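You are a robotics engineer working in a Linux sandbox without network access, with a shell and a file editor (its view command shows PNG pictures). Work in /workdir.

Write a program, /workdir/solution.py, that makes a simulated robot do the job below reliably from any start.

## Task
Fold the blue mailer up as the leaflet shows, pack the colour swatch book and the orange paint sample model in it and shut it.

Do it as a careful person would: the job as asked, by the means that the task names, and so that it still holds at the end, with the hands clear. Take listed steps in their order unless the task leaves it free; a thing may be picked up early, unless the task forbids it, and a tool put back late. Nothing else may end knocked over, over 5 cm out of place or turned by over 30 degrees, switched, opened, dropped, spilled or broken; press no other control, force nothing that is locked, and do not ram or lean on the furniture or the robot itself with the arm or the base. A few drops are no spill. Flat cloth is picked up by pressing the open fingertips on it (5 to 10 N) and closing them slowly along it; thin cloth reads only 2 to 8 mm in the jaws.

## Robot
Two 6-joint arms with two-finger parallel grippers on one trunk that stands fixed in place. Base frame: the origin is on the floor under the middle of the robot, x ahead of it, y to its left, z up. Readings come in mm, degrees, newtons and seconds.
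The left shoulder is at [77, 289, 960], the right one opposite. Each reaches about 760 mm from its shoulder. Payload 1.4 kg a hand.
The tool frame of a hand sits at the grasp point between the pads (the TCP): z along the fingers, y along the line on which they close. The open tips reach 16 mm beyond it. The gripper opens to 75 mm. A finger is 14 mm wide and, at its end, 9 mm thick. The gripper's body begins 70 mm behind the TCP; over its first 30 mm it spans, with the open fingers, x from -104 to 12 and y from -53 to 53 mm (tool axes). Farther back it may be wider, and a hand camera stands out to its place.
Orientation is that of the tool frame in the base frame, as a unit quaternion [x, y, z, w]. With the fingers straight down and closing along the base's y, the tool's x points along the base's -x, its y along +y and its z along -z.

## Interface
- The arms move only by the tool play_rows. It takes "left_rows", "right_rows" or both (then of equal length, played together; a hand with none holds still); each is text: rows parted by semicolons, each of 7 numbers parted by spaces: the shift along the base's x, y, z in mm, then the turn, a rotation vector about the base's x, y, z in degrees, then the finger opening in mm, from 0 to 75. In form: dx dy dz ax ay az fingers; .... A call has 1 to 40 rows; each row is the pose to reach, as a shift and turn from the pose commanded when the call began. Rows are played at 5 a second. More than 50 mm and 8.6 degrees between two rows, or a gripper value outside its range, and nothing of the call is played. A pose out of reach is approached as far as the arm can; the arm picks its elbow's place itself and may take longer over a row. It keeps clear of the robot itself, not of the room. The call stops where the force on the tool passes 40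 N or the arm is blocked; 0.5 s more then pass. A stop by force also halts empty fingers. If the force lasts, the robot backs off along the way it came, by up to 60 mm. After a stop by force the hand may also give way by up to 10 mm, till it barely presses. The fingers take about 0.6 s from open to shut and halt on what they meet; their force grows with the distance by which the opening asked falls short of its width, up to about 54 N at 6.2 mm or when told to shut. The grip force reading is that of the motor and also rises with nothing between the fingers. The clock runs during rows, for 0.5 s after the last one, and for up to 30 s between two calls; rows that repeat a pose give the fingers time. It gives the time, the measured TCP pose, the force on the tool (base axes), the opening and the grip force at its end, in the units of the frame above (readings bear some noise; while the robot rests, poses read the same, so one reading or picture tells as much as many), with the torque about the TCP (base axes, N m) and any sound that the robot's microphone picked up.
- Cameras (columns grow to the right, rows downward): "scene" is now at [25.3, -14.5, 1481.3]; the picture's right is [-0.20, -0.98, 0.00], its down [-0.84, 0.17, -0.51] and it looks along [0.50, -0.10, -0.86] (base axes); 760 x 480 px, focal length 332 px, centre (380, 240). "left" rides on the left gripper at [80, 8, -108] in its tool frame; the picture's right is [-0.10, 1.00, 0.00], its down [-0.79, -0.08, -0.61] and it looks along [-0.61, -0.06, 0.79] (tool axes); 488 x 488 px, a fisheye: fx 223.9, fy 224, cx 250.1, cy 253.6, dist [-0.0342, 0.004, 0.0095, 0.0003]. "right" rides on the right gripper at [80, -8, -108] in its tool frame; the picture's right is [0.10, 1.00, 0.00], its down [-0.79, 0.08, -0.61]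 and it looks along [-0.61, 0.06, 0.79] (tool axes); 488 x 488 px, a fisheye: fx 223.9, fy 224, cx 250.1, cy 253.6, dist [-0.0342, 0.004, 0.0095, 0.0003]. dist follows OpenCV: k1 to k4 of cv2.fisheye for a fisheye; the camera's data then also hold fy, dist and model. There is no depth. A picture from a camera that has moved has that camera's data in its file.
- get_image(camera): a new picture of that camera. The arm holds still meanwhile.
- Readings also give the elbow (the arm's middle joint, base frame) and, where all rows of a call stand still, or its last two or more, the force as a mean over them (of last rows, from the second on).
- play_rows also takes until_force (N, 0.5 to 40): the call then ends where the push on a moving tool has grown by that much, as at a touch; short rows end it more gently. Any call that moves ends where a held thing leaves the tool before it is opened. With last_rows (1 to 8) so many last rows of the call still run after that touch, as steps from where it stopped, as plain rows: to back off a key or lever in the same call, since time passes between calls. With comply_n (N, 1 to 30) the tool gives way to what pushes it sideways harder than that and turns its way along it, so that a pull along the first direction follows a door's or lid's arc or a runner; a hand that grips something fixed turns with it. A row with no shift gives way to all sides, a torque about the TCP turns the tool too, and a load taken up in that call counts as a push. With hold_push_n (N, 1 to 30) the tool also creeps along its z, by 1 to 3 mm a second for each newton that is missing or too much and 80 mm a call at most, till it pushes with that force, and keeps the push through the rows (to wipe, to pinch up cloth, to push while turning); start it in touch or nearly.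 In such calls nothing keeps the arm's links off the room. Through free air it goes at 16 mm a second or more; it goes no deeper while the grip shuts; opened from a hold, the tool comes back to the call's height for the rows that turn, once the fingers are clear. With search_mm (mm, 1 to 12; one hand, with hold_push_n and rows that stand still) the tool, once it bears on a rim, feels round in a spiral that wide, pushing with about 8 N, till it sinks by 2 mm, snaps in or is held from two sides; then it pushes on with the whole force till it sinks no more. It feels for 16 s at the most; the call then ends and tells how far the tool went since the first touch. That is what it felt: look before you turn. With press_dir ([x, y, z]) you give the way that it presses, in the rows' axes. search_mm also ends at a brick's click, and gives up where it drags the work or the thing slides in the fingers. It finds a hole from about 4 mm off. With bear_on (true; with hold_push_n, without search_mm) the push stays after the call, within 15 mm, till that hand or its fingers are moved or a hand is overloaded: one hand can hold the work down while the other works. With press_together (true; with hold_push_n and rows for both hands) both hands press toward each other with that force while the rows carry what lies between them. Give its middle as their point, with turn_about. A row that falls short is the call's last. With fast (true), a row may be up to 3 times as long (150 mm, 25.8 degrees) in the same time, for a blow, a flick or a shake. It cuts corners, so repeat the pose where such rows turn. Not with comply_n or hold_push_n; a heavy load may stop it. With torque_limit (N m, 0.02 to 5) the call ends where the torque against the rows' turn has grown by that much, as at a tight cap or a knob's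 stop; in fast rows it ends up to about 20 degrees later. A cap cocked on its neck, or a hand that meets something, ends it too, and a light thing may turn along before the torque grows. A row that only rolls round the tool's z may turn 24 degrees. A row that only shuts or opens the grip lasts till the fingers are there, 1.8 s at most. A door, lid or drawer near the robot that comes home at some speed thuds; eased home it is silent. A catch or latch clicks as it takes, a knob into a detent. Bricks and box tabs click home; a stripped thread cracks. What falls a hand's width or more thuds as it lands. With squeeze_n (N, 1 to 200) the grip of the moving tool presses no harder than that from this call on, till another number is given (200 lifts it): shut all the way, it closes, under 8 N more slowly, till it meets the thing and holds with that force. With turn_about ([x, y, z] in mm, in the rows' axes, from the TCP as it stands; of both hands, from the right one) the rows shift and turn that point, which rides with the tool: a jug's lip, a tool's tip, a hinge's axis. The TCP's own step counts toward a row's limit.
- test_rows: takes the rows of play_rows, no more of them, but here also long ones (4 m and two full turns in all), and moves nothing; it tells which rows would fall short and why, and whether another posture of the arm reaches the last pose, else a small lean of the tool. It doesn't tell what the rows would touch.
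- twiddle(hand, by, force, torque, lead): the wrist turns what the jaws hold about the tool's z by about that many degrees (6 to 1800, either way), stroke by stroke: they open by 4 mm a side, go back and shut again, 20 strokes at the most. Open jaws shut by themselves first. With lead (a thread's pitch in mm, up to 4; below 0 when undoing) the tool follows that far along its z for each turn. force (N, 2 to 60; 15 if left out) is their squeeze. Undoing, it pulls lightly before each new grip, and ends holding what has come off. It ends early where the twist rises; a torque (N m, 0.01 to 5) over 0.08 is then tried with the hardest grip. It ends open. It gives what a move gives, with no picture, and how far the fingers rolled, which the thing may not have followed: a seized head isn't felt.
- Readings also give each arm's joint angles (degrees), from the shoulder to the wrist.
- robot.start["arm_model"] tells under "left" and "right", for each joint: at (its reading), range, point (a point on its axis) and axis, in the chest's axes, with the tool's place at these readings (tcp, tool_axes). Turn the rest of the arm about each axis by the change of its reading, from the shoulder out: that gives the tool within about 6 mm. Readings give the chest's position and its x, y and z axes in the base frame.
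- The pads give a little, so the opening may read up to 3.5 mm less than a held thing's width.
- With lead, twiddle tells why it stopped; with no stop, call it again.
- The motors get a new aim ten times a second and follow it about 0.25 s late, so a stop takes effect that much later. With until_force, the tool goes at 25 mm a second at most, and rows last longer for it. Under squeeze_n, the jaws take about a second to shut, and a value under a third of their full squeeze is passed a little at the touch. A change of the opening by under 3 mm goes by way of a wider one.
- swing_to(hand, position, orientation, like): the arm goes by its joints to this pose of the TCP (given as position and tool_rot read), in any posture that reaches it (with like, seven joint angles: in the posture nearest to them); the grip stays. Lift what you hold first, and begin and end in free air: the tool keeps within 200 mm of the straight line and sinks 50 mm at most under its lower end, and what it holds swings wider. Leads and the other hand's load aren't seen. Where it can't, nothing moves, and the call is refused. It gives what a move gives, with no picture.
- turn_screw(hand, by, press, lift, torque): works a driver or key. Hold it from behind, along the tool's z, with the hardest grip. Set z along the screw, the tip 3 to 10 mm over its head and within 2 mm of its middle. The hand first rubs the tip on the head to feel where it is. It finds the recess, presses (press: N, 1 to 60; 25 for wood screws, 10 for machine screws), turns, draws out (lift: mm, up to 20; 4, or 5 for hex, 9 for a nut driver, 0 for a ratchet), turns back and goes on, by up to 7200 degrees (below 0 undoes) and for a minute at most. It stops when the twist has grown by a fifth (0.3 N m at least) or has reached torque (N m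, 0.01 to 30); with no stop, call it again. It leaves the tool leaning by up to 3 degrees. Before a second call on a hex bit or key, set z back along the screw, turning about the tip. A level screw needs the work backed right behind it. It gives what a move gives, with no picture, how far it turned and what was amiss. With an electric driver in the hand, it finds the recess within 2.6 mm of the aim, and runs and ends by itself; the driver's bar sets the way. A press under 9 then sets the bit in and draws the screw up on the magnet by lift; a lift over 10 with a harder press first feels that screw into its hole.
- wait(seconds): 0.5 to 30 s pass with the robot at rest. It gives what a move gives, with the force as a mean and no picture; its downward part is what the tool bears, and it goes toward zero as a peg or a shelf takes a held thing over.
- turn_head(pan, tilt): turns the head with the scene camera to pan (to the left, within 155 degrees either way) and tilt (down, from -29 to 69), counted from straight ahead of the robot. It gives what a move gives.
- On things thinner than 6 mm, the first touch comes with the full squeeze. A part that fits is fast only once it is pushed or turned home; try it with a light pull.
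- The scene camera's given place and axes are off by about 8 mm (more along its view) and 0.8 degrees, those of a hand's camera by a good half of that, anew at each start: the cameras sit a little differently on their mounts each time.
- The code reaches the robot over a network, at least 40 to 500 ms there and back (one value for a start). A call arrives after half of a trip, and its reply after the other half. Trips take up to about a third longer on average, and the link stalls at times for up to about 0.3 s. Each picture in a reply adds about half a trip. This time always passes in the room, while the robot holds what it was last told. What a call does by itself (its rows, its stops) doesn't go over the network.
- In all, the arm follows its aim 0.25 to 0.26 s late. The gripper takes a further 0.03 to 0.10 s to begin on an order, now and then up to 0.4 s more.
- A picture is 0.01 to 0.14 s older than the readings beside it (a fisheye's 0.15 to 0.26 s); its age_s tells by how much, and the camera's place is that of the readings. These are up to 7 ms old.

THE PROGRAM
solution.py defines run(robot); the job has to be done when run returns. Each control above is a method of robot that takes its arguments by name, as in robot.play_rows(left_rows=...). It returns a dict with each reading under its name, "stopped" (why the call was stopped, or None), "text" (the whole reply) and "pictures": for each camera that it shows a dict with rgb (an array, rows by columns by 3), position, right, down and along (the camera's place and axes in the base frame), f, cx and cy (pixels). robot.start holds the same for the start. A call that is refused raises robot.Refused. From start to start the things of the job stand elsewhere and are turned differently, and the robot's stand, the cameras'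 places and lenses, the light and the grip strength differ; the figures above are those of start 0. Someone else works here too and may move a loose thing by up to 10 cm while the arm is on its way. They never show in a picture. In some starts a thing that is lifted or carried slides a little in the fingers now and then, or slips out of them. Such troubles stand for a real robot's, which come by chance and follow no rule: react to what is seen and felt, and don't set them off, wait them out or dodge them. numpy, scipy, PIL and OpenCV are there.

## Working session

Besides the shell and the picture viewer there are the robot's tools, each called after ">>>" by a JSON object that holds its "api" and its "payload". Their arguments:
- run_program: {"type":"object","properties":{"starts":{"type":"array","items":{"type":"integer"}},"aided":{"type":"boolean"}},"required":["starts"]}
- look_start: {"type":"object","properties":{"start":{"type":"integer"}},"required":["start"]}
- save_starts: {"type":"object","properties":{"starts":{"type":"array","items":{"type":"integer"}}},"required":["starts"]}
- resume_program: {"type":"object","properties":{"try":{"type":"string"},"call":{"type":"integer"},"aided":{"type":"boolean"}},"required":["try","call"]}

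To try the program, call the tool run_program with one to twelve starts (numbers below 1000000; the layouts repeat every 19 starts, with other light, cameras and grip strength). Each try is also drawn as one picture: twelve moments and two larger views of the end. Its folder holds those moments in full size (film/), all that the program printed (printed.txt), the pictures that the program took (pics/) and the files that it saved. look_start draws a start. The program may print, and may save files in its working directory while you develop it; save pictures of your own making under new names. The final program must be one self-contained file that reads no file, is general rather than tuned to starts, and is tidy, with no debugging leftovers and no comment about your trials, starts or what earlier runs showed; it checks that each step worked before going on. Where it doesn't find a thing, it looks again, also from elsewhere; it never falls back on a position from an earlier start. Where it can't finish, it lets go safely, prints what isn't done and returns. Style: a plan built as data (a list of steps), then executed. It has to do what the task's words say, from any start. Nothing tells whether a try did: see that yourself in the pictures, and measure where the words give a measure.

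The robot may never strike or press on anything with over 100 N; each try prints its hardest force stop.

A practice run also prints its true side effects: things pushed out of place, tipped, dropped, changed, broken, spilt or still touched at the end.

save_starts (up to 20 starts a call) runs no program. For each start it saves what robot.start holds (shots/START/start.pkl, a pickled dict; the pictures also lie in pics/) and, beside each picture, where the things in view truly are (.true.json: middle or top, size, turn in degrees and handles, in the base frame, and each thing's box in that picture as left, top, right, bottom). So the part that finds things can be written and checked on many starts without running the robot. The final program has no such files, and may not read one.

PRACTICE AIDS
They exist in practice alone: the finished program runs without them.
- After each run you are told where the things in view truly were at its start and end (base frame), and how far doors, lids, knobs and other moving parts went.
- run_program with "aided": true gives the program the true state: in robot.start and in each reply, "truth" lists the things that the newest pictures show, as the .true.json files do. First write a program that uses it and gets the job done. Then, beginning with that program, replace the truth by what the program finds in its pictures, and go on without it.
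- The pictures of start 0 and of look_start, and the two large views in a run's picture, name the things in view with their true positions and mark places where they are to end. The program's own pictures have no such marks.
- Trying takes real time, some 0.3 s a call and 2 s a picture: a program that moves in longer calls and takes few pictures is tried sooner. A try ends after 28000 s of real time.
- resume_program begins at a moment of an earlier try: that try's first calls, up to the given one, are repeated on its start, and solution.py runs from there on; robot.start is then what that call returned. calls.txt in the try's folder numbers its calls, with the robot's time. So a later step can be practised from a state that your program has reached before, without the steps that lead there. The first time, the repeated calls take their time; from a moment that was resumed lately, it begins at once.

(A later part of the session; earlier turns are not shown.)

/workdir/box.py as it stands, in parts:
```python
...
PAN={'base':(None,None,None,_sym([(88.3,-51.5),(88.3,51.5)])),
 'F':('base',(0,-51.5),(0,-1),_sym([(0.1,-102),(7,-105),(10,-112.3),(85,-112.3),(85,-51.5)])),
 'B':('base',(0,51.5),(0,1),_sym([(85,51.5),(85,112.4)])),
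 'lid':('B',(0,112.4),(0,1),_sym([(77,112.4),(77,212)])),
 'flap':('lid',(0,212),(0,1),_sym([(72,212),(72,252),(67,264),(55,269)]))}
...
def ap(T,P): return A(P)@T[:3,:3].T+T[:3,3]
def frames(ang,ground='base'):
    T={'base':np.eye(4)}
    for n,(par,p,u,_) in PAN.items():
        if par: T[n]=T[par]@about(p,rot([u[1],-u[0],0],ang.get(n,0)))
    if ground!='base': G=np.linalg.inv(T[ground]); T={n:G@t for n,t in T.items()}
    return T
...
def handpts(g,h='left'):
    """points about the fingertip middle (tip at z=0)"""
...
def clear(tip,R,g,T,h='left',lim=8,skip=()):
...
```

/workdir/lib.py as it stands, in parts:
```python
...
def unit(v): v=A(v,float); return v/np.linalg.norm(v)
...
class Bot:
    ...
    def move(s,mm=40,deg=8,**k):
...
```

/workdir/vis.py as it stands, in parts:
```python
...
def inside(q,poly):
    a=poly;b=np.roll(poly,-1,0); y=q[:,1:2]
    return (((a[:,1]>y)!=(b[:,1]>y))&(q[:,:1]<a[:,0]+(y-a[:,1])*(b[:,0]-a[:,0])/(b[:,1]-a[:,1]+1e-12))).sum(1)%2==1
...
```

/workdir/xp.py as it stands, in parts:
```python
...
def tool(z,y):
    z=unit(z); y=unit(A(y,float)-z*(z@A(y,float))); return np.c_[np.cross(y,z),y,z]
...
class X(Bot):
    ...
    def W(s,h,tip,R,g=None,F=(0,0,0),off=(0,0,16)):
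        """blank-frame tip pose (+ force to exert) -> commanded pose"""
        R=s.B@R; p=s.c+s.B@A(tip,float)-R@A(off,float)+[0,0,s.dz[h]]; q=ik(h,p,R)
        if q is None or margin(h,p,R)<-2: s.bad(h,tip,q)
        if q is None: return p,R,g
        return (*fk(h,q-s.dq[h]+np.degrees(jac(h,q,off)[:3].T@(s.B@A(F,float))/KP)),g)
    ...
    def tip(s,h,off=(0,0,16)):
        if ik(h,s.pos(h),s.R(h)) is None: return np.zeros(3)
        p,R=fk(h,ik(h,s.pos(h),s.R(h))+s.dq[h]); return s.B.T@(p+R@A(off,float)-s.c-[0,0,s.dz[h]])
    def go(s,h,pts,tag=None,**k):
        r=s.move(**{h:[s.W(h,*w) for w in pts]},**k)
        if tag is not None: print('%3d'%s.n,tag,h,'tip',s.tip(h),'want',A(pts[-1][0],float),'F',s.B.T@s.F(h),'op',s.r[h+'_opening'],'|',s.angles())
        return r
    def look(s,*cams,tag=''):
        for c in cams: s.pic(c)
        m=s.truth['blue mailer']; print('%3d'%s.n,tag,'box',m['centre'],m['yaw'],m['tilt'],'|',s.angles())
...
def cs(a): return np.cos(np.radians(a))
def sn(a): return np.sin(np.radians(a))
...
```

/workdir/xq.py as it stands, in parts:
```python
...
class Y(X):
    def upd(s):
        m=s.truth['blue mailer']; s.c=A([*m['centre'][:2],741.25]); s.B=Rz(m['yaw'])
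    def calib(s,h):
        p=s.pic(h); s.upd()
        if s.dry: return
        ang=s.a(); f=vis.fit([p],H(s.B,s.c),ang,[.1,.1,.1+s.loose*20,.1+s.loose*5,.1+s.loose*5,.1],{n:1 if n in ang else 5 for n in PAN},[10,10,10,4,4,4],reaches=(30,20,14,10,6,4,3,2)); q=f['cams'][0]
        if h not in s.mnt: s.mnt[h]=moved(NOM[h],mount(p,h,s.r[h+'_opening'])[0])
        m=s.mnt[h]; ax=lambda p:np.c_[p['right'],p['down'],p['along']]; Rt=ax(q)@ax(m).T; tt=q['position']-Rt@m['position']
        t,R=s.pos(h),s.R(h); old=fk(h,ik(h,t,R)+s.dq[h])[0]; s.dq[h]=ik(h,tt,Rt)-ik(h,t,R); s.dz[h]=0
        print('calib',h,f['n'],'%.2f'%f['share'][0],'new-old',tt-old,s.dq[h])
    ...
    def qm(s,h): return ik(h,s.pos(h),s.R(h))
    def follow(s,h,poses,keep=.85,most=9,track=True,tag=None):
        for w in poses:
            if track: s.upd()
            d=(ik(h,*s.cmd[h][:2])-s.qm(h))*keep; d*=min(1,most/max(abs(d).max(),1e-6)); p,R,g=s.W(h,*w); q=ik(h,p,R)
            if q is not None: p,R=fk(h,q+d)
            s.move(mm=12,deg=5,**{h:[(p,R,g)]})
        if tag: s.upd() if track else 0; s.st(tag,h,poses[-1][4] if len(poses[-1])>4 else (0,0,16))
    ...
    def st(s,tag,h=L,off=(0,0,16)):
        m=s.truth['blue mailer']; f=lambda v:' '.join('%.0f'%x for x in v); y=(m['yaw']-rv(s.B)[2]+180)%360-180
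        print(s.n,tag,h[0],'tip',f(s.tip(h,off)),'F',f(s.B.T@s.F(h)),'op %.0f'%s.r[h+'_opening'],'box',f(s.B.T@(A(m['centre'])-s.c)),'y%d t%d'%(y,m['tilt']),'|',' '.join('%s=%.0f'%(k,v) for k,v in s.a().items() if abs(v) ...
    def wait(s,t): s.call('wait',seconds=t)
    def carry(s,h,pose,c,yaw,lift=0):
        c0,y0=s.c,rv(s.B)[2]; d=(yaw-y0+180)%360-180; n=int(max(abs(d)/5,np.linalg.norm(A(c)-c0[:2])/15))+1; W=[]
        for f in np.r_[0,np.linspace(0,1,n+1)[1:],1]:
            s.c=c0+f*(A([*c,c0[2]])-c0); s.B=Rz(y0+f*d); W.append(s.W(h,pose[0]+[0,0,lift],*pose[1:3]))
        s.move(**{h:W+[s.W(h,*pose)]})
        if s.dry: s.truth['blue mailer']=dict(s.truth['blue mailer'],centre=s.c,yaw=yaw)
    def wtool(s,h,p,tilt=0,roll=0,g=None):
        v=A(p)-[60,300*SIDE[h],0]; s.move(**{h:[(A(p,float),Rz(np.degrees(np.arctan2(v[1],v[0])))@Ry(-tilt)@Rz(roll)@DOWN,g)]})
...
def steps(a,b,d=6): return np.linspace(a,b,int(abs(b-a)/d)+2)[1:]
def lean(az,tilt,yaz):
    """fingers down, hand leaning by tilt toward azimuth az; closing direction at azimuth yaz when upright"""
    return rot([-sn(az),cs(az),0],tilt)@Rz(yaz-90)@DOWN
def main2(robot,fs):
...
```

>>> {"api": "resume_program", "payload": {"try": "020_start4", "call": 89, "aided": true}}

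```text
start 4: the program ran to its end; ended at 154 s after 11 calls; force stops 1, the hardest at 40 N; side effects: sample box right front ear is still touched; picture: runs/021_start4/film.png
truly, at the start (base frame, mm): blue mailer middle [452.0, 178.0, 741.0], turned -66.0 degrees; colour swatch book middle [567.0, -295.0, 752.0], turned -179.0 degrees; blue mailer inside top [456.0, 180.0, 743.0], turned -66.0 degrees; orange paint sample model middle [562.0, -219.0, 753.0], turned -174.0 degrees; blue mailer front wall middle [377.0, 145.0, 741.0], turned to 0.0 degrees (shut 90.0, open 0.0); blue mailer left front ear middle [335.0, 243.0, 741.0], turned to -0.0 degrees (shut 90.0, open 0.0); blue mailer right front ear middle [422.0, 47.0, 741.0], turned to -0.0 degrees (shut 90.0, open 0.0); blue mailer left outer wall middle [404.0, 287.0, 741.0], turned to -0.0 degrees (shut 90.0, open 0.0); blue mailer left wall top middle [390.0, 318.0, 741.0], turned to -0.0 degrees (shut 90.0, open 0.0); blue mailer right outer wall middle [501.0, 69.0, 741.0], turned to -0.0 degrees (shut 90.0, open 0.0); blue mailer back wall middle [527.0, 211.0, 741.0], turned to -0.0 degrees (shut 90.0, open 0.0); blue mailer left inner wall middle [376.0, 348.0, 741.0], turned to -0.0 degrees (shut 90.0, open 0.0); blue mailer left back ear middle [482.0, 309.0, 741.0], turned to 0.0 degrees (shut 90.0, open 0.0); blue mailer right wall top middle [514.0, 38.0, 741.0], turned to -0.0 degrees (shut 90.0, open 0.0); blue mailer right back ear middle [569.0, 113.0, 741.0], turned to 0.0 degrees (shut 90.0, open 0.0); blue mailer right inner wall middle [528.0, 8.0, 741.0], turned to -0.0 degrees (shut 90.0, open 0.0)
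truly, at the end (base frame, mm): blue mailer middle [513.0, 231.0, 742.0], turned -66.0 degrees; colour swatch book middle [567.0, -295.0, 752.0], turned -179.0 degrees; blue mailer inside top [517.0, 233.0, 743.0], turned -66.0 degrees; blue mailer right front ear middle [483.0, 100.0, 742.0], turned to -0.0 degrees (shut 90.0, open 0.0); blue mailer left outer wall middle [465.0, 340.0, 742.0], turned to -0.0 degrees (shut 90.0, open 0.0); blue mailer left front ear middle [396.0, 296.0, 742.0], turned to 0.1 degrees (shut 90.0, open 0.0); blue mailer left wall top middle [451.0, 371.0, 742.0], turned to 0.0 degrees (shut 90.0, open 0.0); blue mailer front wall middle [438.0, 198.0, 742.0], turned to -0.1 degrees (shut 90.0, open 0.0); blue mailer right outer wall middle [562.0, 122.0, 742.0], turned to 0.0 degrees (shut 90.0, open 0.0); blue mailer right wall top middle [575.0, 91.0, 742.0], turned to -0.0 degrees (shut 90.0, open 0.0); blue mailer left inner wall middle [437.0, 401.0, 742.0], turned to 0.0 degrees (shut 90.0, open 0.0); blue mailer left back ear middle [543.0, 362.0, 742.0], turned to 0.1 degrees (shut 90.0, open 0.0); blue mailer right inner wall middle [589.0, 61.0, 742.0], turned to -0.0 degrees (shut 90.0, open 0.0); blue mailer back wall middle [588.0, 265.0, 742.0], turned to 0.0 degrees (shut 90.0, open 0.0); blue mailer right back ear middle [630.0, 166.0, 742.0], turned to 0.1 degrees (shut 90.0, open 0.0); blue mailer left lid wing middle [621.0, 388.0, 742.0], turned to 0.0 degrees (shut 90.0, open 0.0)
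truly, parts that move: blue mailer front wall turns from 90 (shut) to 0 (open) degrees: 0 at the start, -0.2 to 0.7 on the way, -0.1 at the end; blue mailer left front ear turns from 90 (shut) to 0 (open) degrees: -0 at the start, -0 to 0.1 on the way, 0.1 at the end; blue mailer right front ear turns from 90 (shut) to 0 (open) degrees: -0 at the start, -0 to -0 on the way, -0 at the end; blue mailer left outer wall turns from 90 (shut) to 0 (open) degrees: -0 at the start, -0 to 0.6 on the way, -0 at the end; blue mailer left wall top turns from 90 (shut) to 0 (open) degrees: -0 at the start, -0 to -0 on the way, 0 at the end; blue mailer right outer wall turns from 90 (shut) to 0 (open) degrees: -0 at the start, -0 to 0.2 on the way, 0 at the end; blue mailer back wall turns from 90 (shut) to 0 (open) degrees: -0 at the start, -0 to 0.1 on the way, 0 at the end; blue mailer left inner wall turns from 90 (shut) to 0 (open) degrees: -0 at the start, -0 to -0 on the way, 0 at the end
```

```bash
cd /workdir; ./lg 1 1
```

```text
/workdir/runs/021_start4
 89 box [482.0, 186.0, 742.0] -68.0 0 | LLW=1
calib left 194 0.99 new-old [-0.7 4.4 -0.5] [ 0.1 -0.4 0.8 -1.3 0.8 1.6]
91 above l tip -113 20 47 F 1 3 0 op 0 box 0 0 1 y0 t0 | 
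92 press3 l tip -115 16 32 F -1 -1 0 op 0 box 0 0 1 y0 t0 | 
93 press6 l tip -116 16 26 F -0 -0 0 op 0 box 0 0 1 y0 t0 | 
94 press10 l tip -118 14 16 F -1 -1 1 op 0 box 0 0 1 y0 t0 | 
95 press15 l tip -121 10 3 F -1 -2 1 op 0 box 0 0 1 y0 t0 | 
96 press20 l tip -122 11 1 F -0 -1 4 op 0 box 0 0 -0 y0 t0 | 
97 off l tip -114 18 61 F -2 -3 0 op 0 box 0 0 1 y0 t0 | 
 98 box [482.0, 186.0, 742.0] -68.0 0 | 
Traceback (most recent call last):
 File "/workdir/xq.py", line 63, in main2
 try: f(b)
 ~^^^
 File "solution.py", line 17, in C1
 b.follow(R,[RH(f,F=5)]*3); b.st('F%d'%f,R); print(b.r['right_torque'])
 ~~~~~~~~^^^^^^^^^^^^^^^^^
 File "/workdir/xq.py", line 21, in follow
 d=(ik(h,*s.cmd[h][:2])-s.qm(h))*keep; d*=min(1,most/max(abs(d).max(),1e-6)); p,R,g=s.W(h,*w); q=ik(h,p,R)
 ~~~^^^^^^
 File "/workdir/xp.py", line 21, in W
 if q is None or margin(h,p,R)<-2: s.bad(h,tip,q)
 ~~~~~^^^^^^^^^
 File "/workdir/xp.py", line 40, in bad
 if getattr(s.robot,'dry',False) is not True: s.save(); raise SystemExit('reach %s'%(a,))
 ^^^^^^^^^^^^^^^^^^^^^^^^^^^^^^^^^
SystemExit: reach ('right', array([ 50. , -53.7, 24.9]), None)
12:41
```

```bash
cd /workdir; cat > xr.py <<'E'
"""third generation: generic hinge primitives + reach search"""
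from xq import *
import itertools
def ikv(h,P,Rm):
    s=SIDE[h]; W=P+Rm@WR; v=W-[60,300.*s,960]; az=np.arctan2(v[...,1],v[...,0]); c,n=np.cos(az)[...,None],np.sin(az)[...,None]
    M=Rm*[-1,1,-1]; m0=c*M[...,0,:]+n*M[...,1,:]; m1=c*M[...,1,:]-n*M[...,0,:]; m2=M[...,2,:]
    p=np.arctan2(m0[...,2],m2[...,2])+np.pi; b=np.arcsin(np.clip(-m1[...,2],-1,1)); ro=np.arctan2(m1[...,0],m1[...,1])
    r=np.hypot(v[...,0],v[...,1])-20-74*np.sin(p); z=v[...,2]-74*np.cos(p); k=(r*r+z*z-264**2-252.24**2)/(2*264*252.24); e=np.arccos(np.clip(k,-1,1))
    q2=np.arctan2(r,z)-np.arctan2(252.24*np.sin(e),264+252.24*np.cos(e)); q3=e+np.radians(13.77)
    q=np.degrees(np.stack([-s*az,q2,q3,p-q2-q3,s*b+np.pi/2,s*ro],-1))
    m=np.minimum(np.minimum(q-LIM[:,0],LIM[:,1]-q).min(-1),(q[...,2]-32)*.7-np.maximum(k-1,0)*200)
    w4=W-74*np.stack([np.sin(p)*c[...,0],np.sin(p)*n[...,0],np.cos(p)],-1)
    for X,rad in ((W,58),(w4,58),(P+Rm@[80,0,-120],40),(P+Rm@[-90,0,-85],55)):
        m=np.minimum(m,(np.hypot(np.maximum(X[...,0]-155,0),np.maximum(X[...,2]-880,0))-rad)/2.5)
    return q,m
def reach(h,poses,ways):
    poses=np.atleast_2d(poses); B=Rot.from_euler('z',poses[:,2:3],degrees=True).as_matrix()[:,None]
    t=A([A(w[0],float)-w[1]@A(w[4] if len(w)>4 else (0,0,16),float) for w in ways]); Rm=A([w[1] for w in ways])
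    return ikv(h,(B@t[None,:,:,None])[...,0]+np.c_[poses[:,:2],0*poses[:,0]+741.25][:,None],B@Rm[None])[1].min(1)
def region(xs,ys,yaws): return A(list(itertools.product(xs,ys,yaws)),float)
def best(poses,*groups,show=True):
    """groups: (hand, {option: ways}); best pose and the option of each group"""
    M=[A([reach(h,poses,w) for w in o.values()]) for h,o in groups]; tot=np.min([m.max(0) for m in M],0); i=tot.argmax()
    out=[list(o)[m[:,i].argmax()] for (h,o),m in zip(groups,M)]
    if show: print('plan',poses[i],'%.0f'%tot[i],out,file=sys.stderr if os.environ.get('ST') else sys.stdout)
    return poses[i],out
WIDE={'F':61,'flap':57,'w':51,'i':57.2,'e':46}
class Hg:
    """work about a crease. d: outward of it, z: above the parent, m: hand angle from the outward direction"""
    def __init__(s,b,h,name,t,psi=0,flip=0,ang={}):
        par,p,u,_=PAN[name]; T=frames(ang)[par]; al=A([abs(u[1]),abs(u[0]),0.]); s.b,s.h,s.name,s.psi,s.sg=b,h,name,psi,1-2*flip
        s.o=ap(T,A([*p,0.])+t*al); s.out=T[:3,:3]@[*u,0]; s.up=T[:3,2]; s.al=T[:3,:3]@al; s.Lp=WIDE.get(name) or WIDE[name[-1]]
    def R(s,m): return tool(-cs(s.psi)*(cs(m)*s.out+sn(m)*s.up)-sn(s.psi)*s.al,s.sg*(cs(m)*s.up-sn(m)*s.out))
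    def P(s,d,z,m,g,F=0,fin=0,low=0): return (s.o+d*s.out+(z+low*6.7*abs(sn(s.psi)))*s.up,s.R(m),g,(0,0,-F),(0,s.sg*fin*g/2,16))
    def G(s,a,g=0,F=0,back=0,dz=0):
        t,R,*r=s.P(s.r*cs(a),s.r*sn(a),a,g,F); return (t-back*R[:,2]+[0,0,dz],R,*r)
    r=25
    def lw(s,to=38): return [s.P(-9,1.25,88,75,0,1,1),s.P(-5,1.25,90+to,56,0,1,1)]
    def pw(s,m=47): return [s.P(s.Lp+10,2,m,36,0,-1,1),s.P(s.Lp,60,m,36,0,-1),s.G(m)]
    def a(s): return s.b.a().get(s.name,0)
    def lift(s,F=20,to=38):
        b,h,Lp=s.b,s.h,s.Lp; g=min(75,Lp+14); I=lambda d,t,g,F,z=1.25:s.P(-d,z,90+t,g,F,1,1)
        for k in range(3):
            b.go(h,[I(9,-2,g,0,55)]); b.calib(h)
            b.go(h,[I(9,-2,g,0,12)]); mid=s.P(g/2-9,0,88,g,7,0,1); b.go(h,[mid]*3,mm=8); b.touchcal(h,mid)
            b.go(h,[I(9,-2,g,4),I(9,-2.5,g,F),I(9,-2.5,g,F)],mm=10)
            b.go(h,[I(7.5,-2.5,Lp+9,F),I(5.5,-2.5,Lp+5,F),I(5.5,-2.5,Lp+4,F)]+[I(5.5,-2+5.4*i,Lp+4-1.8*i,F) for i in range(1,6)]+[I(5.5,to,Lp-5,F)]*2,deg=8.5); b.st('lift',h)
            b.go(h,[I(5.5,to,Lp-5,8),I(6,to-15,g,4),I(6,to-25,g,0),I(6,0,75,0,30)],deg=5); b.st('released',h)
            if b.dry or s.a()>6: return
            b.look('scene')
    def pinch(s,m=47,deep=36):
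        b,h,Lp=s.b,s.h,s.Lp; b.upd(); a=s.a() if not b.dry else 15
        if a>m-10:
            s.at=m=max(a,m); s.r=Lp-deep; b.go(h,[s.G(m,40,back=95,dz=20),s.G(m,40,back=60)]); b.calib(h); s.at=m=max(s.a(),47)
            b.go(h,[s.G(m,34,back=45),s.G(m,30),s.G(m,0),s.G(m,0),s.G(m,0)]); b.st('pinch',h); return
        low=2+6.7*abs(sn(s.psi)); b.go(h,[s.P(Lp+12,70,70,40,0,-1),s.P(Lp+12,30,m,40,0,-1)]); b.calib(h); a=s.a() if not b.dry else 15
        ov=min(24,(Lp*sn(a)-low-1)/sn(m)+6.7*abs(sn(s.psi))); E=lambda a,g,e=0:s.P(Lp*cs(a)-ov*cs(m)+e,Lp*sn(a)-ov*sn(m)-1,m,g,0,-1); gap=lambda a:ov*np.tan(np.radians(m-a))+2.5
        b.go(h,[E(a,40,25),E(a,40,25),E(a,40,8),E(a,40),E(a,gap(a)+8)]+[E(k,gap(k)) for k in np.linspace(a,m,5)]+[E(m,0)]*3,mm=15); s.at=m; s.r=Lp-ov; b.st('pinch ov%.0f'%ov,h)
    def turn(s,a,F=2): s.b.go(s.h,[s.G(k,0,F) for k in steps(s.at,a)]+[s.G(a,0,F)]); s.at=a; s.b.st('turn%d'%a,s.h)
    def leave(s,a=None):
        if a is not None: s.turn(a,0)
        s.b.go(s.h,[s.G(s.at,0),s.G(s.at,24),s.G(s.at,30),s.G(s.at,30),s.G(s.at,30,back=70,dz=10)]); s.b.st('left',s.h)
def _touchcal(s,h,w):
    """both tips bear on the work: correct height and lean"""
    if s.dry: return
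    p,R=fk(h,s.qm(h)+s.dq[h]); y=R[:,1]; want=s.B@w[1]; ax=unit(np.cross(y,[0,0,1])); d=np.degrees(np.arcsin(want[2,1])-np.arcsin(y[2])); tip=p+R[:,2]*16
    R2=rot(ax,d)@R; dz=s.c[2]+w[0][2]-tip[2]; s.dq[h]=ik(h,tip+[0,0,dz]-R2[:,2]*16,R2)-s.qm(h); print('touchcal dz %.1f lean %.1f'%(dz,d))
Y.touchcal=_touchcal
def _sounds(s):
    for i,(n,k,r,c) in enumerate(s.log):
        for l in r['text'].split('\n'):
            if any(w in l for w in ('click','sound','heard','thud')): print('SOUND',i+1,l)
Y.sounds=_sounds
def here(b): return A([[*b.c[:2],rv(b.B)[2]]])
def park(b,h): b.wtool(h,(270,380*SIDE[h],950))
E
cat > t1.py <<'E'
from xr import *
q=A([20,40,100,20,80,30.]); print(ikv(L,*fk(L,q)),ikv(R,*fk(R,q)))
os.environ['ST']='4'
P0=A([[452,178,-66.]])
def handles(names,ts,over=None):
    o={}
    for n in names:
        for t in ts:
            for psi in (-30,-15,0,15,30):
                for fl in (0,1):
                    g=Hg(None,L,n,t,psi,fl); o[n,t,psi,fl]=g.lw()+g.pw()+([g.G(over)] if over else [])
    return o
for h in (L,R):
    best(P0,(h,handles(['F'],[-55,55]))); best(P0,(h,handles(['lw','rw'],[175])));best(P0,(h,handles(['li','ri'],[-28,28])))
reg=region(range(380,450,20),range(0,200,20),range(-140,-20,10))
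push={(az,t):[(A([-85,51.5+110*cs(a),110*sn(a)]),lean(az,t,az+180*k),0) for a in (0,45,90,135)] for az in (165,180,195,210) for t in (48,) for k in (0,)}
press={(az,k):[(A([20,-15,1.]),lean(az,48,az+180*k),0)] for az in (-90,-70,-50) for k in (0,1)}
wl={k:v[:2] for k,v in handles(['lw'],[175]).items()}
best(reg,(L,push),(R,press),(L,wl))
best(reg,(L,push),(R,press),(L,wl),(R,handles(['F'],[50],135)))
best(reg,(L,push),(R,press),(L,wl),(R,handles(['F'],[50],100)))
print(lean(180,48,180))
E
python3 t1.py
```

```text
(array([ 20.,  40., 100.,  20.,  80.,  30.]), np.float64(47.60000000000001)) (array([ 20.,  40., 100.,  20.,  80.,  30.]), np.float64(47.60000000000001))
[[-0.  -0.7  0.7]
 [-1.   0.  -0. ]
 [-0.  -0.7 -0.7]]plan [452. 178. -66.] 11 [('F', 55, -15, 0)]
plan [452. 178. -66.] 15 [('lw', 175, -30, 1)]
plan [452. 178. -66.] 25 [('li', 28, -15, 1)]
plan [452. 178. -66.] -146 [('F', 55, 30, 0)]
plan [452. 178. -66.] -173 [('rw', 175, -30, 1)]
plan [452. 178. -66.] 20 [('ri', -28, -30, 0)]
plan [420. 160. -80.] 25 [(210, 48), (-50, 1), ('lw', 175, -30, 1)]
plan [400.  60. -80.] -6 [(195, 48), (-50, 1), ('lw', 175, -30, 1), ('F', 50, 30, 0)]
plan [440. 100. -80.] 3 [(210, 48), (-50, 1), ('lw', 175, -30, 1), ('F', 50, 30, 0)]
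```

```bash
cd /workdir; cat > t1.py <<'E'
from xr import *
os.environ['ST']='4'
push={(az,t):[(A([-85,51.5+110*cs(a),110*sn(a)]),lean(az,t,az+180*k),0) for a in (0,45,90,135)] for az in (180,195,210) for t in (48,) for k in (0,)}
press={(az,k):[(A([20,-15,1.]),lean(az,48,az+180*k),0)] for az in (-90,-70,-50) for k in (0,1)}
def handles(names,ts,over=None):
    o={}
    for n in names:
        for t in ts:
            for psi in (-30,-15,0,15,30):
                for fl in (0,1):
                    g=Hg(None,L,n,t,psi,fl); o[n,t,psi,fl]=g.lw()+g.pw()+([g.G(over)] if over else [])
    return o
for P0 in ([452,178,-66],[461,132,-63],[428,197,-106],[439,159,-115],[481,114,-77]):
    P0=A([P0],float); print()
    best(P0,(L,push)); best(P0,(R,press)); best(P0,(L,{k:v[:2] for k,v in handles(['lw'],[175]).items()})); best(P0,(L,handles(['F'],[-55,55])))
for az in (180,195,210):
  for a in (20,45,70,90,110,135):
    T=frames({'B':a,'lw':0}); print(az,a,clear(ap(T['B'],[-80,160,-5]),lean(az,48,az),0,T,L,6))
for az in (-90,-70,-50):
  for a in (125,130,135,140): print(az,a,clear(A([20,-15,1.5]),lean(az,48,az+180),0,frames({'B':a}),R,6,('base',)))
E
python3 t1.py 2>&1
```

```text
plan [452. 178. -66.] 31 [(195, 48)]
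plan [452. 178. -66.] 39 [(-50, 1)]
plan [452. 178. -66.] 15 [('lw', 175, -30, 1)]
plan [452. 178. -66.] 11 [('F', 55, -15, 0)]
plan [461. 132. -63.] 32 [(195, 48)]
plan [461. 132. -63.] 42 [(-50, 1)]
plan [461. 132. -63.] -0 [('lw', 175, -30, 1)]
plan [461. 132. -63.] 15 [('F', 55, -30, 0)]
plan [ 428.  197. -106.] -40 [(210, 48)]
plan [ 428.  197. -106.] 17 [(-50, 0)]
plan [ 428.  197. -106.] 24 [('lw', 175, -30, 1)]
plan [ 428.  197. -106.] 4 [('F', 55, -30, 1)]
plan [ 439.  159. -115.] -96 [(210, 48)]
plan [ 439.  159. -115.] 21 [(-50, 0)]
plan [ 439.  159. -115.] 13 [('lw', 175, -30, 1)]
plan [ 439.  159. -115.] 0 [('F', -55, 30, 1)]
plan [481. 114. -77.] 30 [(210, 48)]
plan [481. 114. -77.] 40 [(-50, 1)]
plan [481. 114. -77.] -42 [('lw', 175, -30, 1)]
plan [481. 114. -77.] 11 [('F', 55, -30, 0)]





180 20 f+/lid 3, f+/lw -1, f-/lid 0, f-/lw -1
180 45 f+/lid 2, f+/lw -1, f-/lid 1, f-/lw -1
180 70 f+/lid 2, f+/lw -1, f-/lid 0, f-/lw -1
180 90 f+/lid 2, f+/lw 0, f-/lid 1, f-/lw 0
180 110 f+/lid 2, f+/lw -1, f-/lid 0, f-/lw -1
180 135 f+/lid 2, f+/lw -1, f-/lid 1, f-/lw -1
195 20 f+/lid 2, f+/lw -1, f-/lid -0, f-/lw -1
195 45 f+/lid -0, f+/lw -1, f-/lid -1, f-/lw -1
195 70 f+/lid 1, f+/lw -1, f-/lid 0, f-/lw -1
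195 90 f+/lid 1, f+/lw -1, f-/lid -0, f-/lw -1
195 110 f+/lid 1, f+/lw -1, f-/lid -1, f-/lw -1
195 135 f+/lid -0, f+/lw -1, f-/lid -0, f-/lw -1
210 20 f+/lid 1, f+/lw -1, f-/lid 0, f-/lw -1
210 45 f+/lid -0, f+/lw -1, f-/lid -1, f-/lw -1
210 70 f+/lid -1, f+/lw -1, f-/lid -1, f-/lw -1
210 90 f+/lid -0, f+/lw -1, f-/lid -1, f-/lw -1
210 110 f+/lid -1, f+/lw -1, f-/lid -1, f-/lw -1
210 135 f+/lid -0, f+/lw -1, f-/lid -0, f-/lw -0
-90 125 f+/table 3, f-/table 1
-90 130 f+/table 3, f-/table 1
-90 135 f+/table 3, f-/table 1, body/lid 0, body/flap -0, body/rw 0
-90 140 f+/table 3, f-/table 1, body/lid -1, body/flap -1, body/rw -0, wrist/lid 5, wrist/flap -1
-70 125 f+/table 3, f-/table 1, body/lid 5, body/rw -1
-70 130 f+/table 3, f-/table 1, body/lid -1, body/flap 3, body/rw -1
-70 135 f+/table 3, f-/table 1, body/lid -1, body/flap -1, body/rw -1, wrist/lid 3, wrist/flap 5, wrist/rw -1
-70 140 f+/table 3, f-/table 1, body/lid -1, body/flap -1, body/rw -1, wrist/lid 2, wrist/flap 0, wrist/rw 1
-50 125 f+/table 3, f-/table 1, body/lid -1, body/rw -1, wrist/rw 1
-50 130 f+/table 3, f-/table 1, body/lid -1, body/flap 3, body/rw -1, wrist/rw 1
-50 135 f+/table 3, f+/lid 2, f+/rw -1, f-/table 1, body/lid -1, body/flap 0, body/rw -1, wrist/lid 3, wrist/rw 2
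-50 140 f+/table 3, f+/lid -1, f+/rw -1, f-/table 1, f-/rw 4, body/lid -1, body/flap 1, body/rw -1, wrist/lid 2, wrist/rw 1
```

```bash
cd /workdir; cat >> xr.py <<'E'
def contact(T,name,pt,Rt,g=0,gap=0):
    """tip place at which the fingers just touch the outer face of a panel near the flat point pt"""
    t=T[name]; tip=ap(t,[*pt,0]); hp=handpts(g); P=np.r_[hp['f+'],hp['f-']]@Rt.T+tip; P=(P-t[:3,3])@t[:3,:3]
    k=vis.inside(P[:,:2],PAN[name][3]); pen=P[k,2].max() if k.any() else 7
    return tip-t[:3,2]*(pen+1.25+gap)
def mir(w,s):
    """mirror a way worked out for the left side (s=-1) to the right side (s=1)"""
    if s<0: return w
    M=np.diag([-1.,1,1]); o=list(w); o[0]=M@A(w[0],float); o[1]=M@w[1]@np.diag([1.,-1,1])
    if len(w)>3: o[3]=M@A(w[3],float)
    if len(w)>4: o[4]=A(w[4],float)*[1,-1,1]
    return tuple(o)
def earways(end,wall,s=-1):
    name='l'+end+'e'; sy=-1 if end=='f' else 1
    def P(e,up=0,out=0):
        az=190 if end=='f' else np.interp(e,[30,130],[182,215]); Rt=lean(az,48,az); T=frames({'F':wall,'B':wall,name:e})
        t=contact(T,name,(-123,sy*(51.5+(22 if end=='f' else 16))),Rt); t[2]=max(t[2],7)
        return mir((t+[-out,0,up],Rt,0),s)
    return P
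def ear(b,h,end,s,to=135,hold=8):
    b.upd(); wall=70 if b.dry else b.a()['F' if end=='f' else 'B']; P=earways(end,wall,s); n='lr'[s>0]+end+'e'
    b.go(h,[P(-15,60,70),P(-15,15,45)]); b.calib(h); b.go(h,[P(-15,0,25),P(-15)])
    for lo,hi in ((-5,45),(45,90),(90,to)): b.follow(h,[P(e) for e in steps(lo,hi,14)],tag=n+'%d'%hi)
    b.wait(hold); b.follow(h,[P(to-30),P(to-60)],keep=.5); b.go(h,[P(e) for e in steps(to-60,45,15)]+[P(45,10,25),P(45,60,70)]); b.st('ear rest',h)
def backwall(b,h,o,s,to=130,az=195,paz=-80):
    Rp=lean(paz,48,paz+180); pr=lambda z,F=0:mir((A([20,-18,z+1.25]),Rp,0,(0,0,-F)),s)
    b.upd(); b.go(o,[pr(70),pr(40)]); b.calib(o); b.go(o,[pr(10),pr(1,5),pr(1,12),pr(1,18),pr(1,18)],mm=15); b.st('press',o)
    Rt=lean(az,48,az); S=lambda x,z,a=0:mir((ap(frames({'B':a})['B'],[x,168,z]),Rt,0),s)
    b.go(h,[S(-150,70),S(-150,30)]); b.calib(h); b.go(h,[S(-145,3),S(-145,3),S(-118,3),S(-112,3)],mm=15); b.st('under wing',h)
    b.follow(h,[S(-106,3,4),S(-98,0,10),S(-88,-4,18),S(-80,-8,28),S(-76,-10,38)],tag='B38')
    for lo,hi in ((38,90),(90,to)): b.follow(h,[S(-74,-10,a) for a in steps(lo,hi,9)],tag='B%d'%hi)
    b.wait(10); b.follow(h,[S(-74,-10,a) for a in (to-12,to-25)],keep=.6); b.go(h,[S(-74,-10,a) for a in steps(to-25,50,10)]+[S(-170,-10,50)]); b.st('B rest',h)
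    b.go(o,[pr(1,5),pr(30),mir((A([40,-90,80.]),Rp,0),s)])
def sideways(s,fw=22,y=-8):
    S=lambda x,z,t,g=0,off=(0,0,16),k=1:mir((A([x,y,z]),Rx(fw*k)@lean(180,t,180),g,Z,off),s)
    def Q(a): return S(-88.3-105*cs(a)-4*sn(a),105*sn(a)-4*cs(a),np.interp(a,[30,90],[48,20]),k=np.interp(a,[30,80],[0,1]))
    def O(a,r=42):
        x=-85+r*sn(a)-2*cs(a); z=61+r*cs(a)+2*sn(a); g=0 if a<40 else max(0,x+91)
        return S(x,z,np.interp(a,[0,90],[20,0]),g,(0,-g/2,16))
    return S,Q,O
def sidewall(b,h,s,lift,down):
    S,Q,O=sideways(s); b.upd()
    b.go(h,[S(-225,70,35,k=0),S(-235,30,48,k=0)]); b.calib(h); lift()
    b.go(h,[S(-235,10,48,k=0),S(-196,10,48,k=0),S(-196,45,48,k=0)]); b.st('under',h); down()
    for lo,hi in ((25,60),(60,90)): b.follow(h,[Q(a) for a in steps(lo,hi,10)],tag='side%d'%hi)
    for lo,hi in ((0,90),(90,135),(135,160),(160,178)): b.follow(h,[O(a) for a in steps(lo,hi,13)],tag='roll%d'%hi)
    b.go(h,[S(-85,19,0,g) for g in (8,0,0,0)]); b.st('squeeze',h)
    return S
E
cat > solution.py <<'E'
import sys; sys.path.insert(0,'/workdir')
from xr import *
def B1(b,over,hold):
    b.look('scene'); park(b,R); Hg(b,L,'lw',174,-30,1).lift(); backwall(b,L,R,-1); park(b,R); b.look('scene'); b.upd()
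    g=Hg(b,L,'F',55,-15,0); g.lift(); g.pinch(); g.turn(80)
    if over: b.carry(L,g.G(80),(450,170),-25,3); g.turn(over,1); b.wait(10); g.turn(80,0)
    b.carry(L,g.G(80),(425,50),-92,3); g.leave(70 if over else 50); park(b,L); b.look('scene')
    k=Hg(b,R,'F',50,30,1); k.pinch(); k.turn(hold); b.go(R,[k.G(hold,0,14)]*2); b.st('held',R)
    ear(b,L,'f',-1); ear(b,L,'b',-1); b.look('scene')
    S=sidewall(b,L,-1,lambda:b.go(R,[k.G(hold,dz=50)]),lambda:b.go(R,[k.G(hold,0,3),k.G(hold,0,14)]))
    b.go(L,[S(-85,z,0,30) for z in (19,19,19,85)]); b.st('let go'); b.look('scene',L); b.calib(L)
    T=lambda z,F=0:(*S(-85,z,0)[:3],(0,0,-F)); b.go(L,[T(85),T(85),T(72)])
    for F in (4,10,18): b.go(L,[T(66,F)]*3); b.st('press%d'%F)
    b.go(L,[T(100)]); b.st('off')
    Rt=lean(185,50,185); Pb=lambda a,x=-65:(contact(frames({'B':a}),'B',(x,100),Rt),Rt,0)
    b.go(L,[(A([-170,20,90.]),Rt,0),(A([-170,100,45.]),Rt,0),Pb(50)]); b.follow(L,[Pb(a) for a in (60,70,80,88,94)],tag='B home'); b.go(L,[Pb(60),(A([-170,100,45.]),Rt,0)]); b.st('B free')
    k.turn(93); b.go(R,[k.G(90,0),k.G(90,30),k.G(90,30),k.G(90,30),k.G(90,30,back=70)]); b.wait(5); b.st('end',R); b.look('scene',L,R); b.sounds()
def CAL(b):
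    rng=np.random.default_rng(1); b.look('scene'); b.upd()
    for h in (L,R):
        park(b,L if h==R else R); n=0
        while n<26:
            az=rng.uniform(0,360); t=rng.uniform(0,55); tip=A([rng.uniform(-60,160) if h==R else rng.uniform(-160,100),rng.uniform(-80,130),rng.uniform(30,110)])
            Rt=lean(az,t,rng.uniform(0,360)); w=(tip,Rt,40)
            if reach(h,here(b),[w])[0]<8 or clear(tip,Rt,40,frames({}),h,25): continue
            q0=ik(h,*b.cmd[h][:2]); q1=ik(h,*b.W(h,*w)[:2])
            if abs(q1-q0).max()>90: continue
            way=[fk(h,q0+(q1-q0)*f) for f in np.linspace(0,1,8)[1:]]
            b.move(**{h:[(p+[0,0,50*np.sin(np.pi*(i+1)/7)],r,40) for i,(p,r) in enumerate(way)]}); b.pic(h); n+=1
        b.up(h,80)
    b.look('scene')
def run(robot): main2(robot,{4:lambda b:B1(b,138,75),23:lambda b:B1(b,0,90),42:lambda b:B1(b,138,90),6:CAL,10:CAL})
E
for s in 4 23 6; do python3 dry.py $s; done
cat > t1.py <<'E'
from xr import *
for end in 'fb':
  for wall in (60,75,90):
    P=earways(end,wall)
    for e in (-15,45,90,135):
        w=P(e); ang={'F':wall if end=='f' else 80,'B':wall if end=='b' else 65,'l'+end+'e':e,'lw':20}; c=clear(*w,frames(ang),L,4,('l'+end+'e',))
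        if c: print(end,wall,e,w[0],c)
S,Q,O=sideways(-1)
for B in (62,75,85):
  for a in (0,45,90,135,178):
    w=O(a); c=clear(w[0]-w[1]@A([0,w[4][1],0]),w[1],w[2],frames({'F':80,'B':B,'lo':90,'lt':min(a,90),'li':max(0,a-90),'lfe':90,'lbe':90,'lw':20}),L,6,('li',))
    if c: print(B,a,c)
E
python3 t1.py
```

```text
dry ok 153 calls 200 s
dry ok 149 calls 191 s
dry ok 110 calls 158 s
b 75 135 [-60.6  27.3  23.1] body/lw 1
b 90 90 [-90.4  13.5  16. ] body/lw 3
b 90 135 [-61.   21.8  16. ] body/lw -1
62 90 f+/lo 1, f+/lt 2
62 135 f+/lfe 5, f+/lo 1, f+/lt 1
62 178 f+/lfe 5, f+/lo 1, f+/lt 1, f-/lfe 2, f-/lo 6, f-/lt -1
75 90 f+/lo 1, f+/lt 2
75 135 f+/lfe 5, f+/lo 1, f+/lt 1
75 178 f+/lfe 5, f+/lo 1, f+/lt 1, f-/lfe 2, f-/lo 6, f-/lt -1
85 90 f+/lo 1, f+/lt 2
85 135 f+/lfe 5, f+/lo 1, f+/lt 1, body/lw 1
85 178 f+/lfe 5, f+/lo 1, f+/lt 1, f-/lfe 2, f-/lbe 5, f-/lo 6, f-/lt -1, body/lw -1
```

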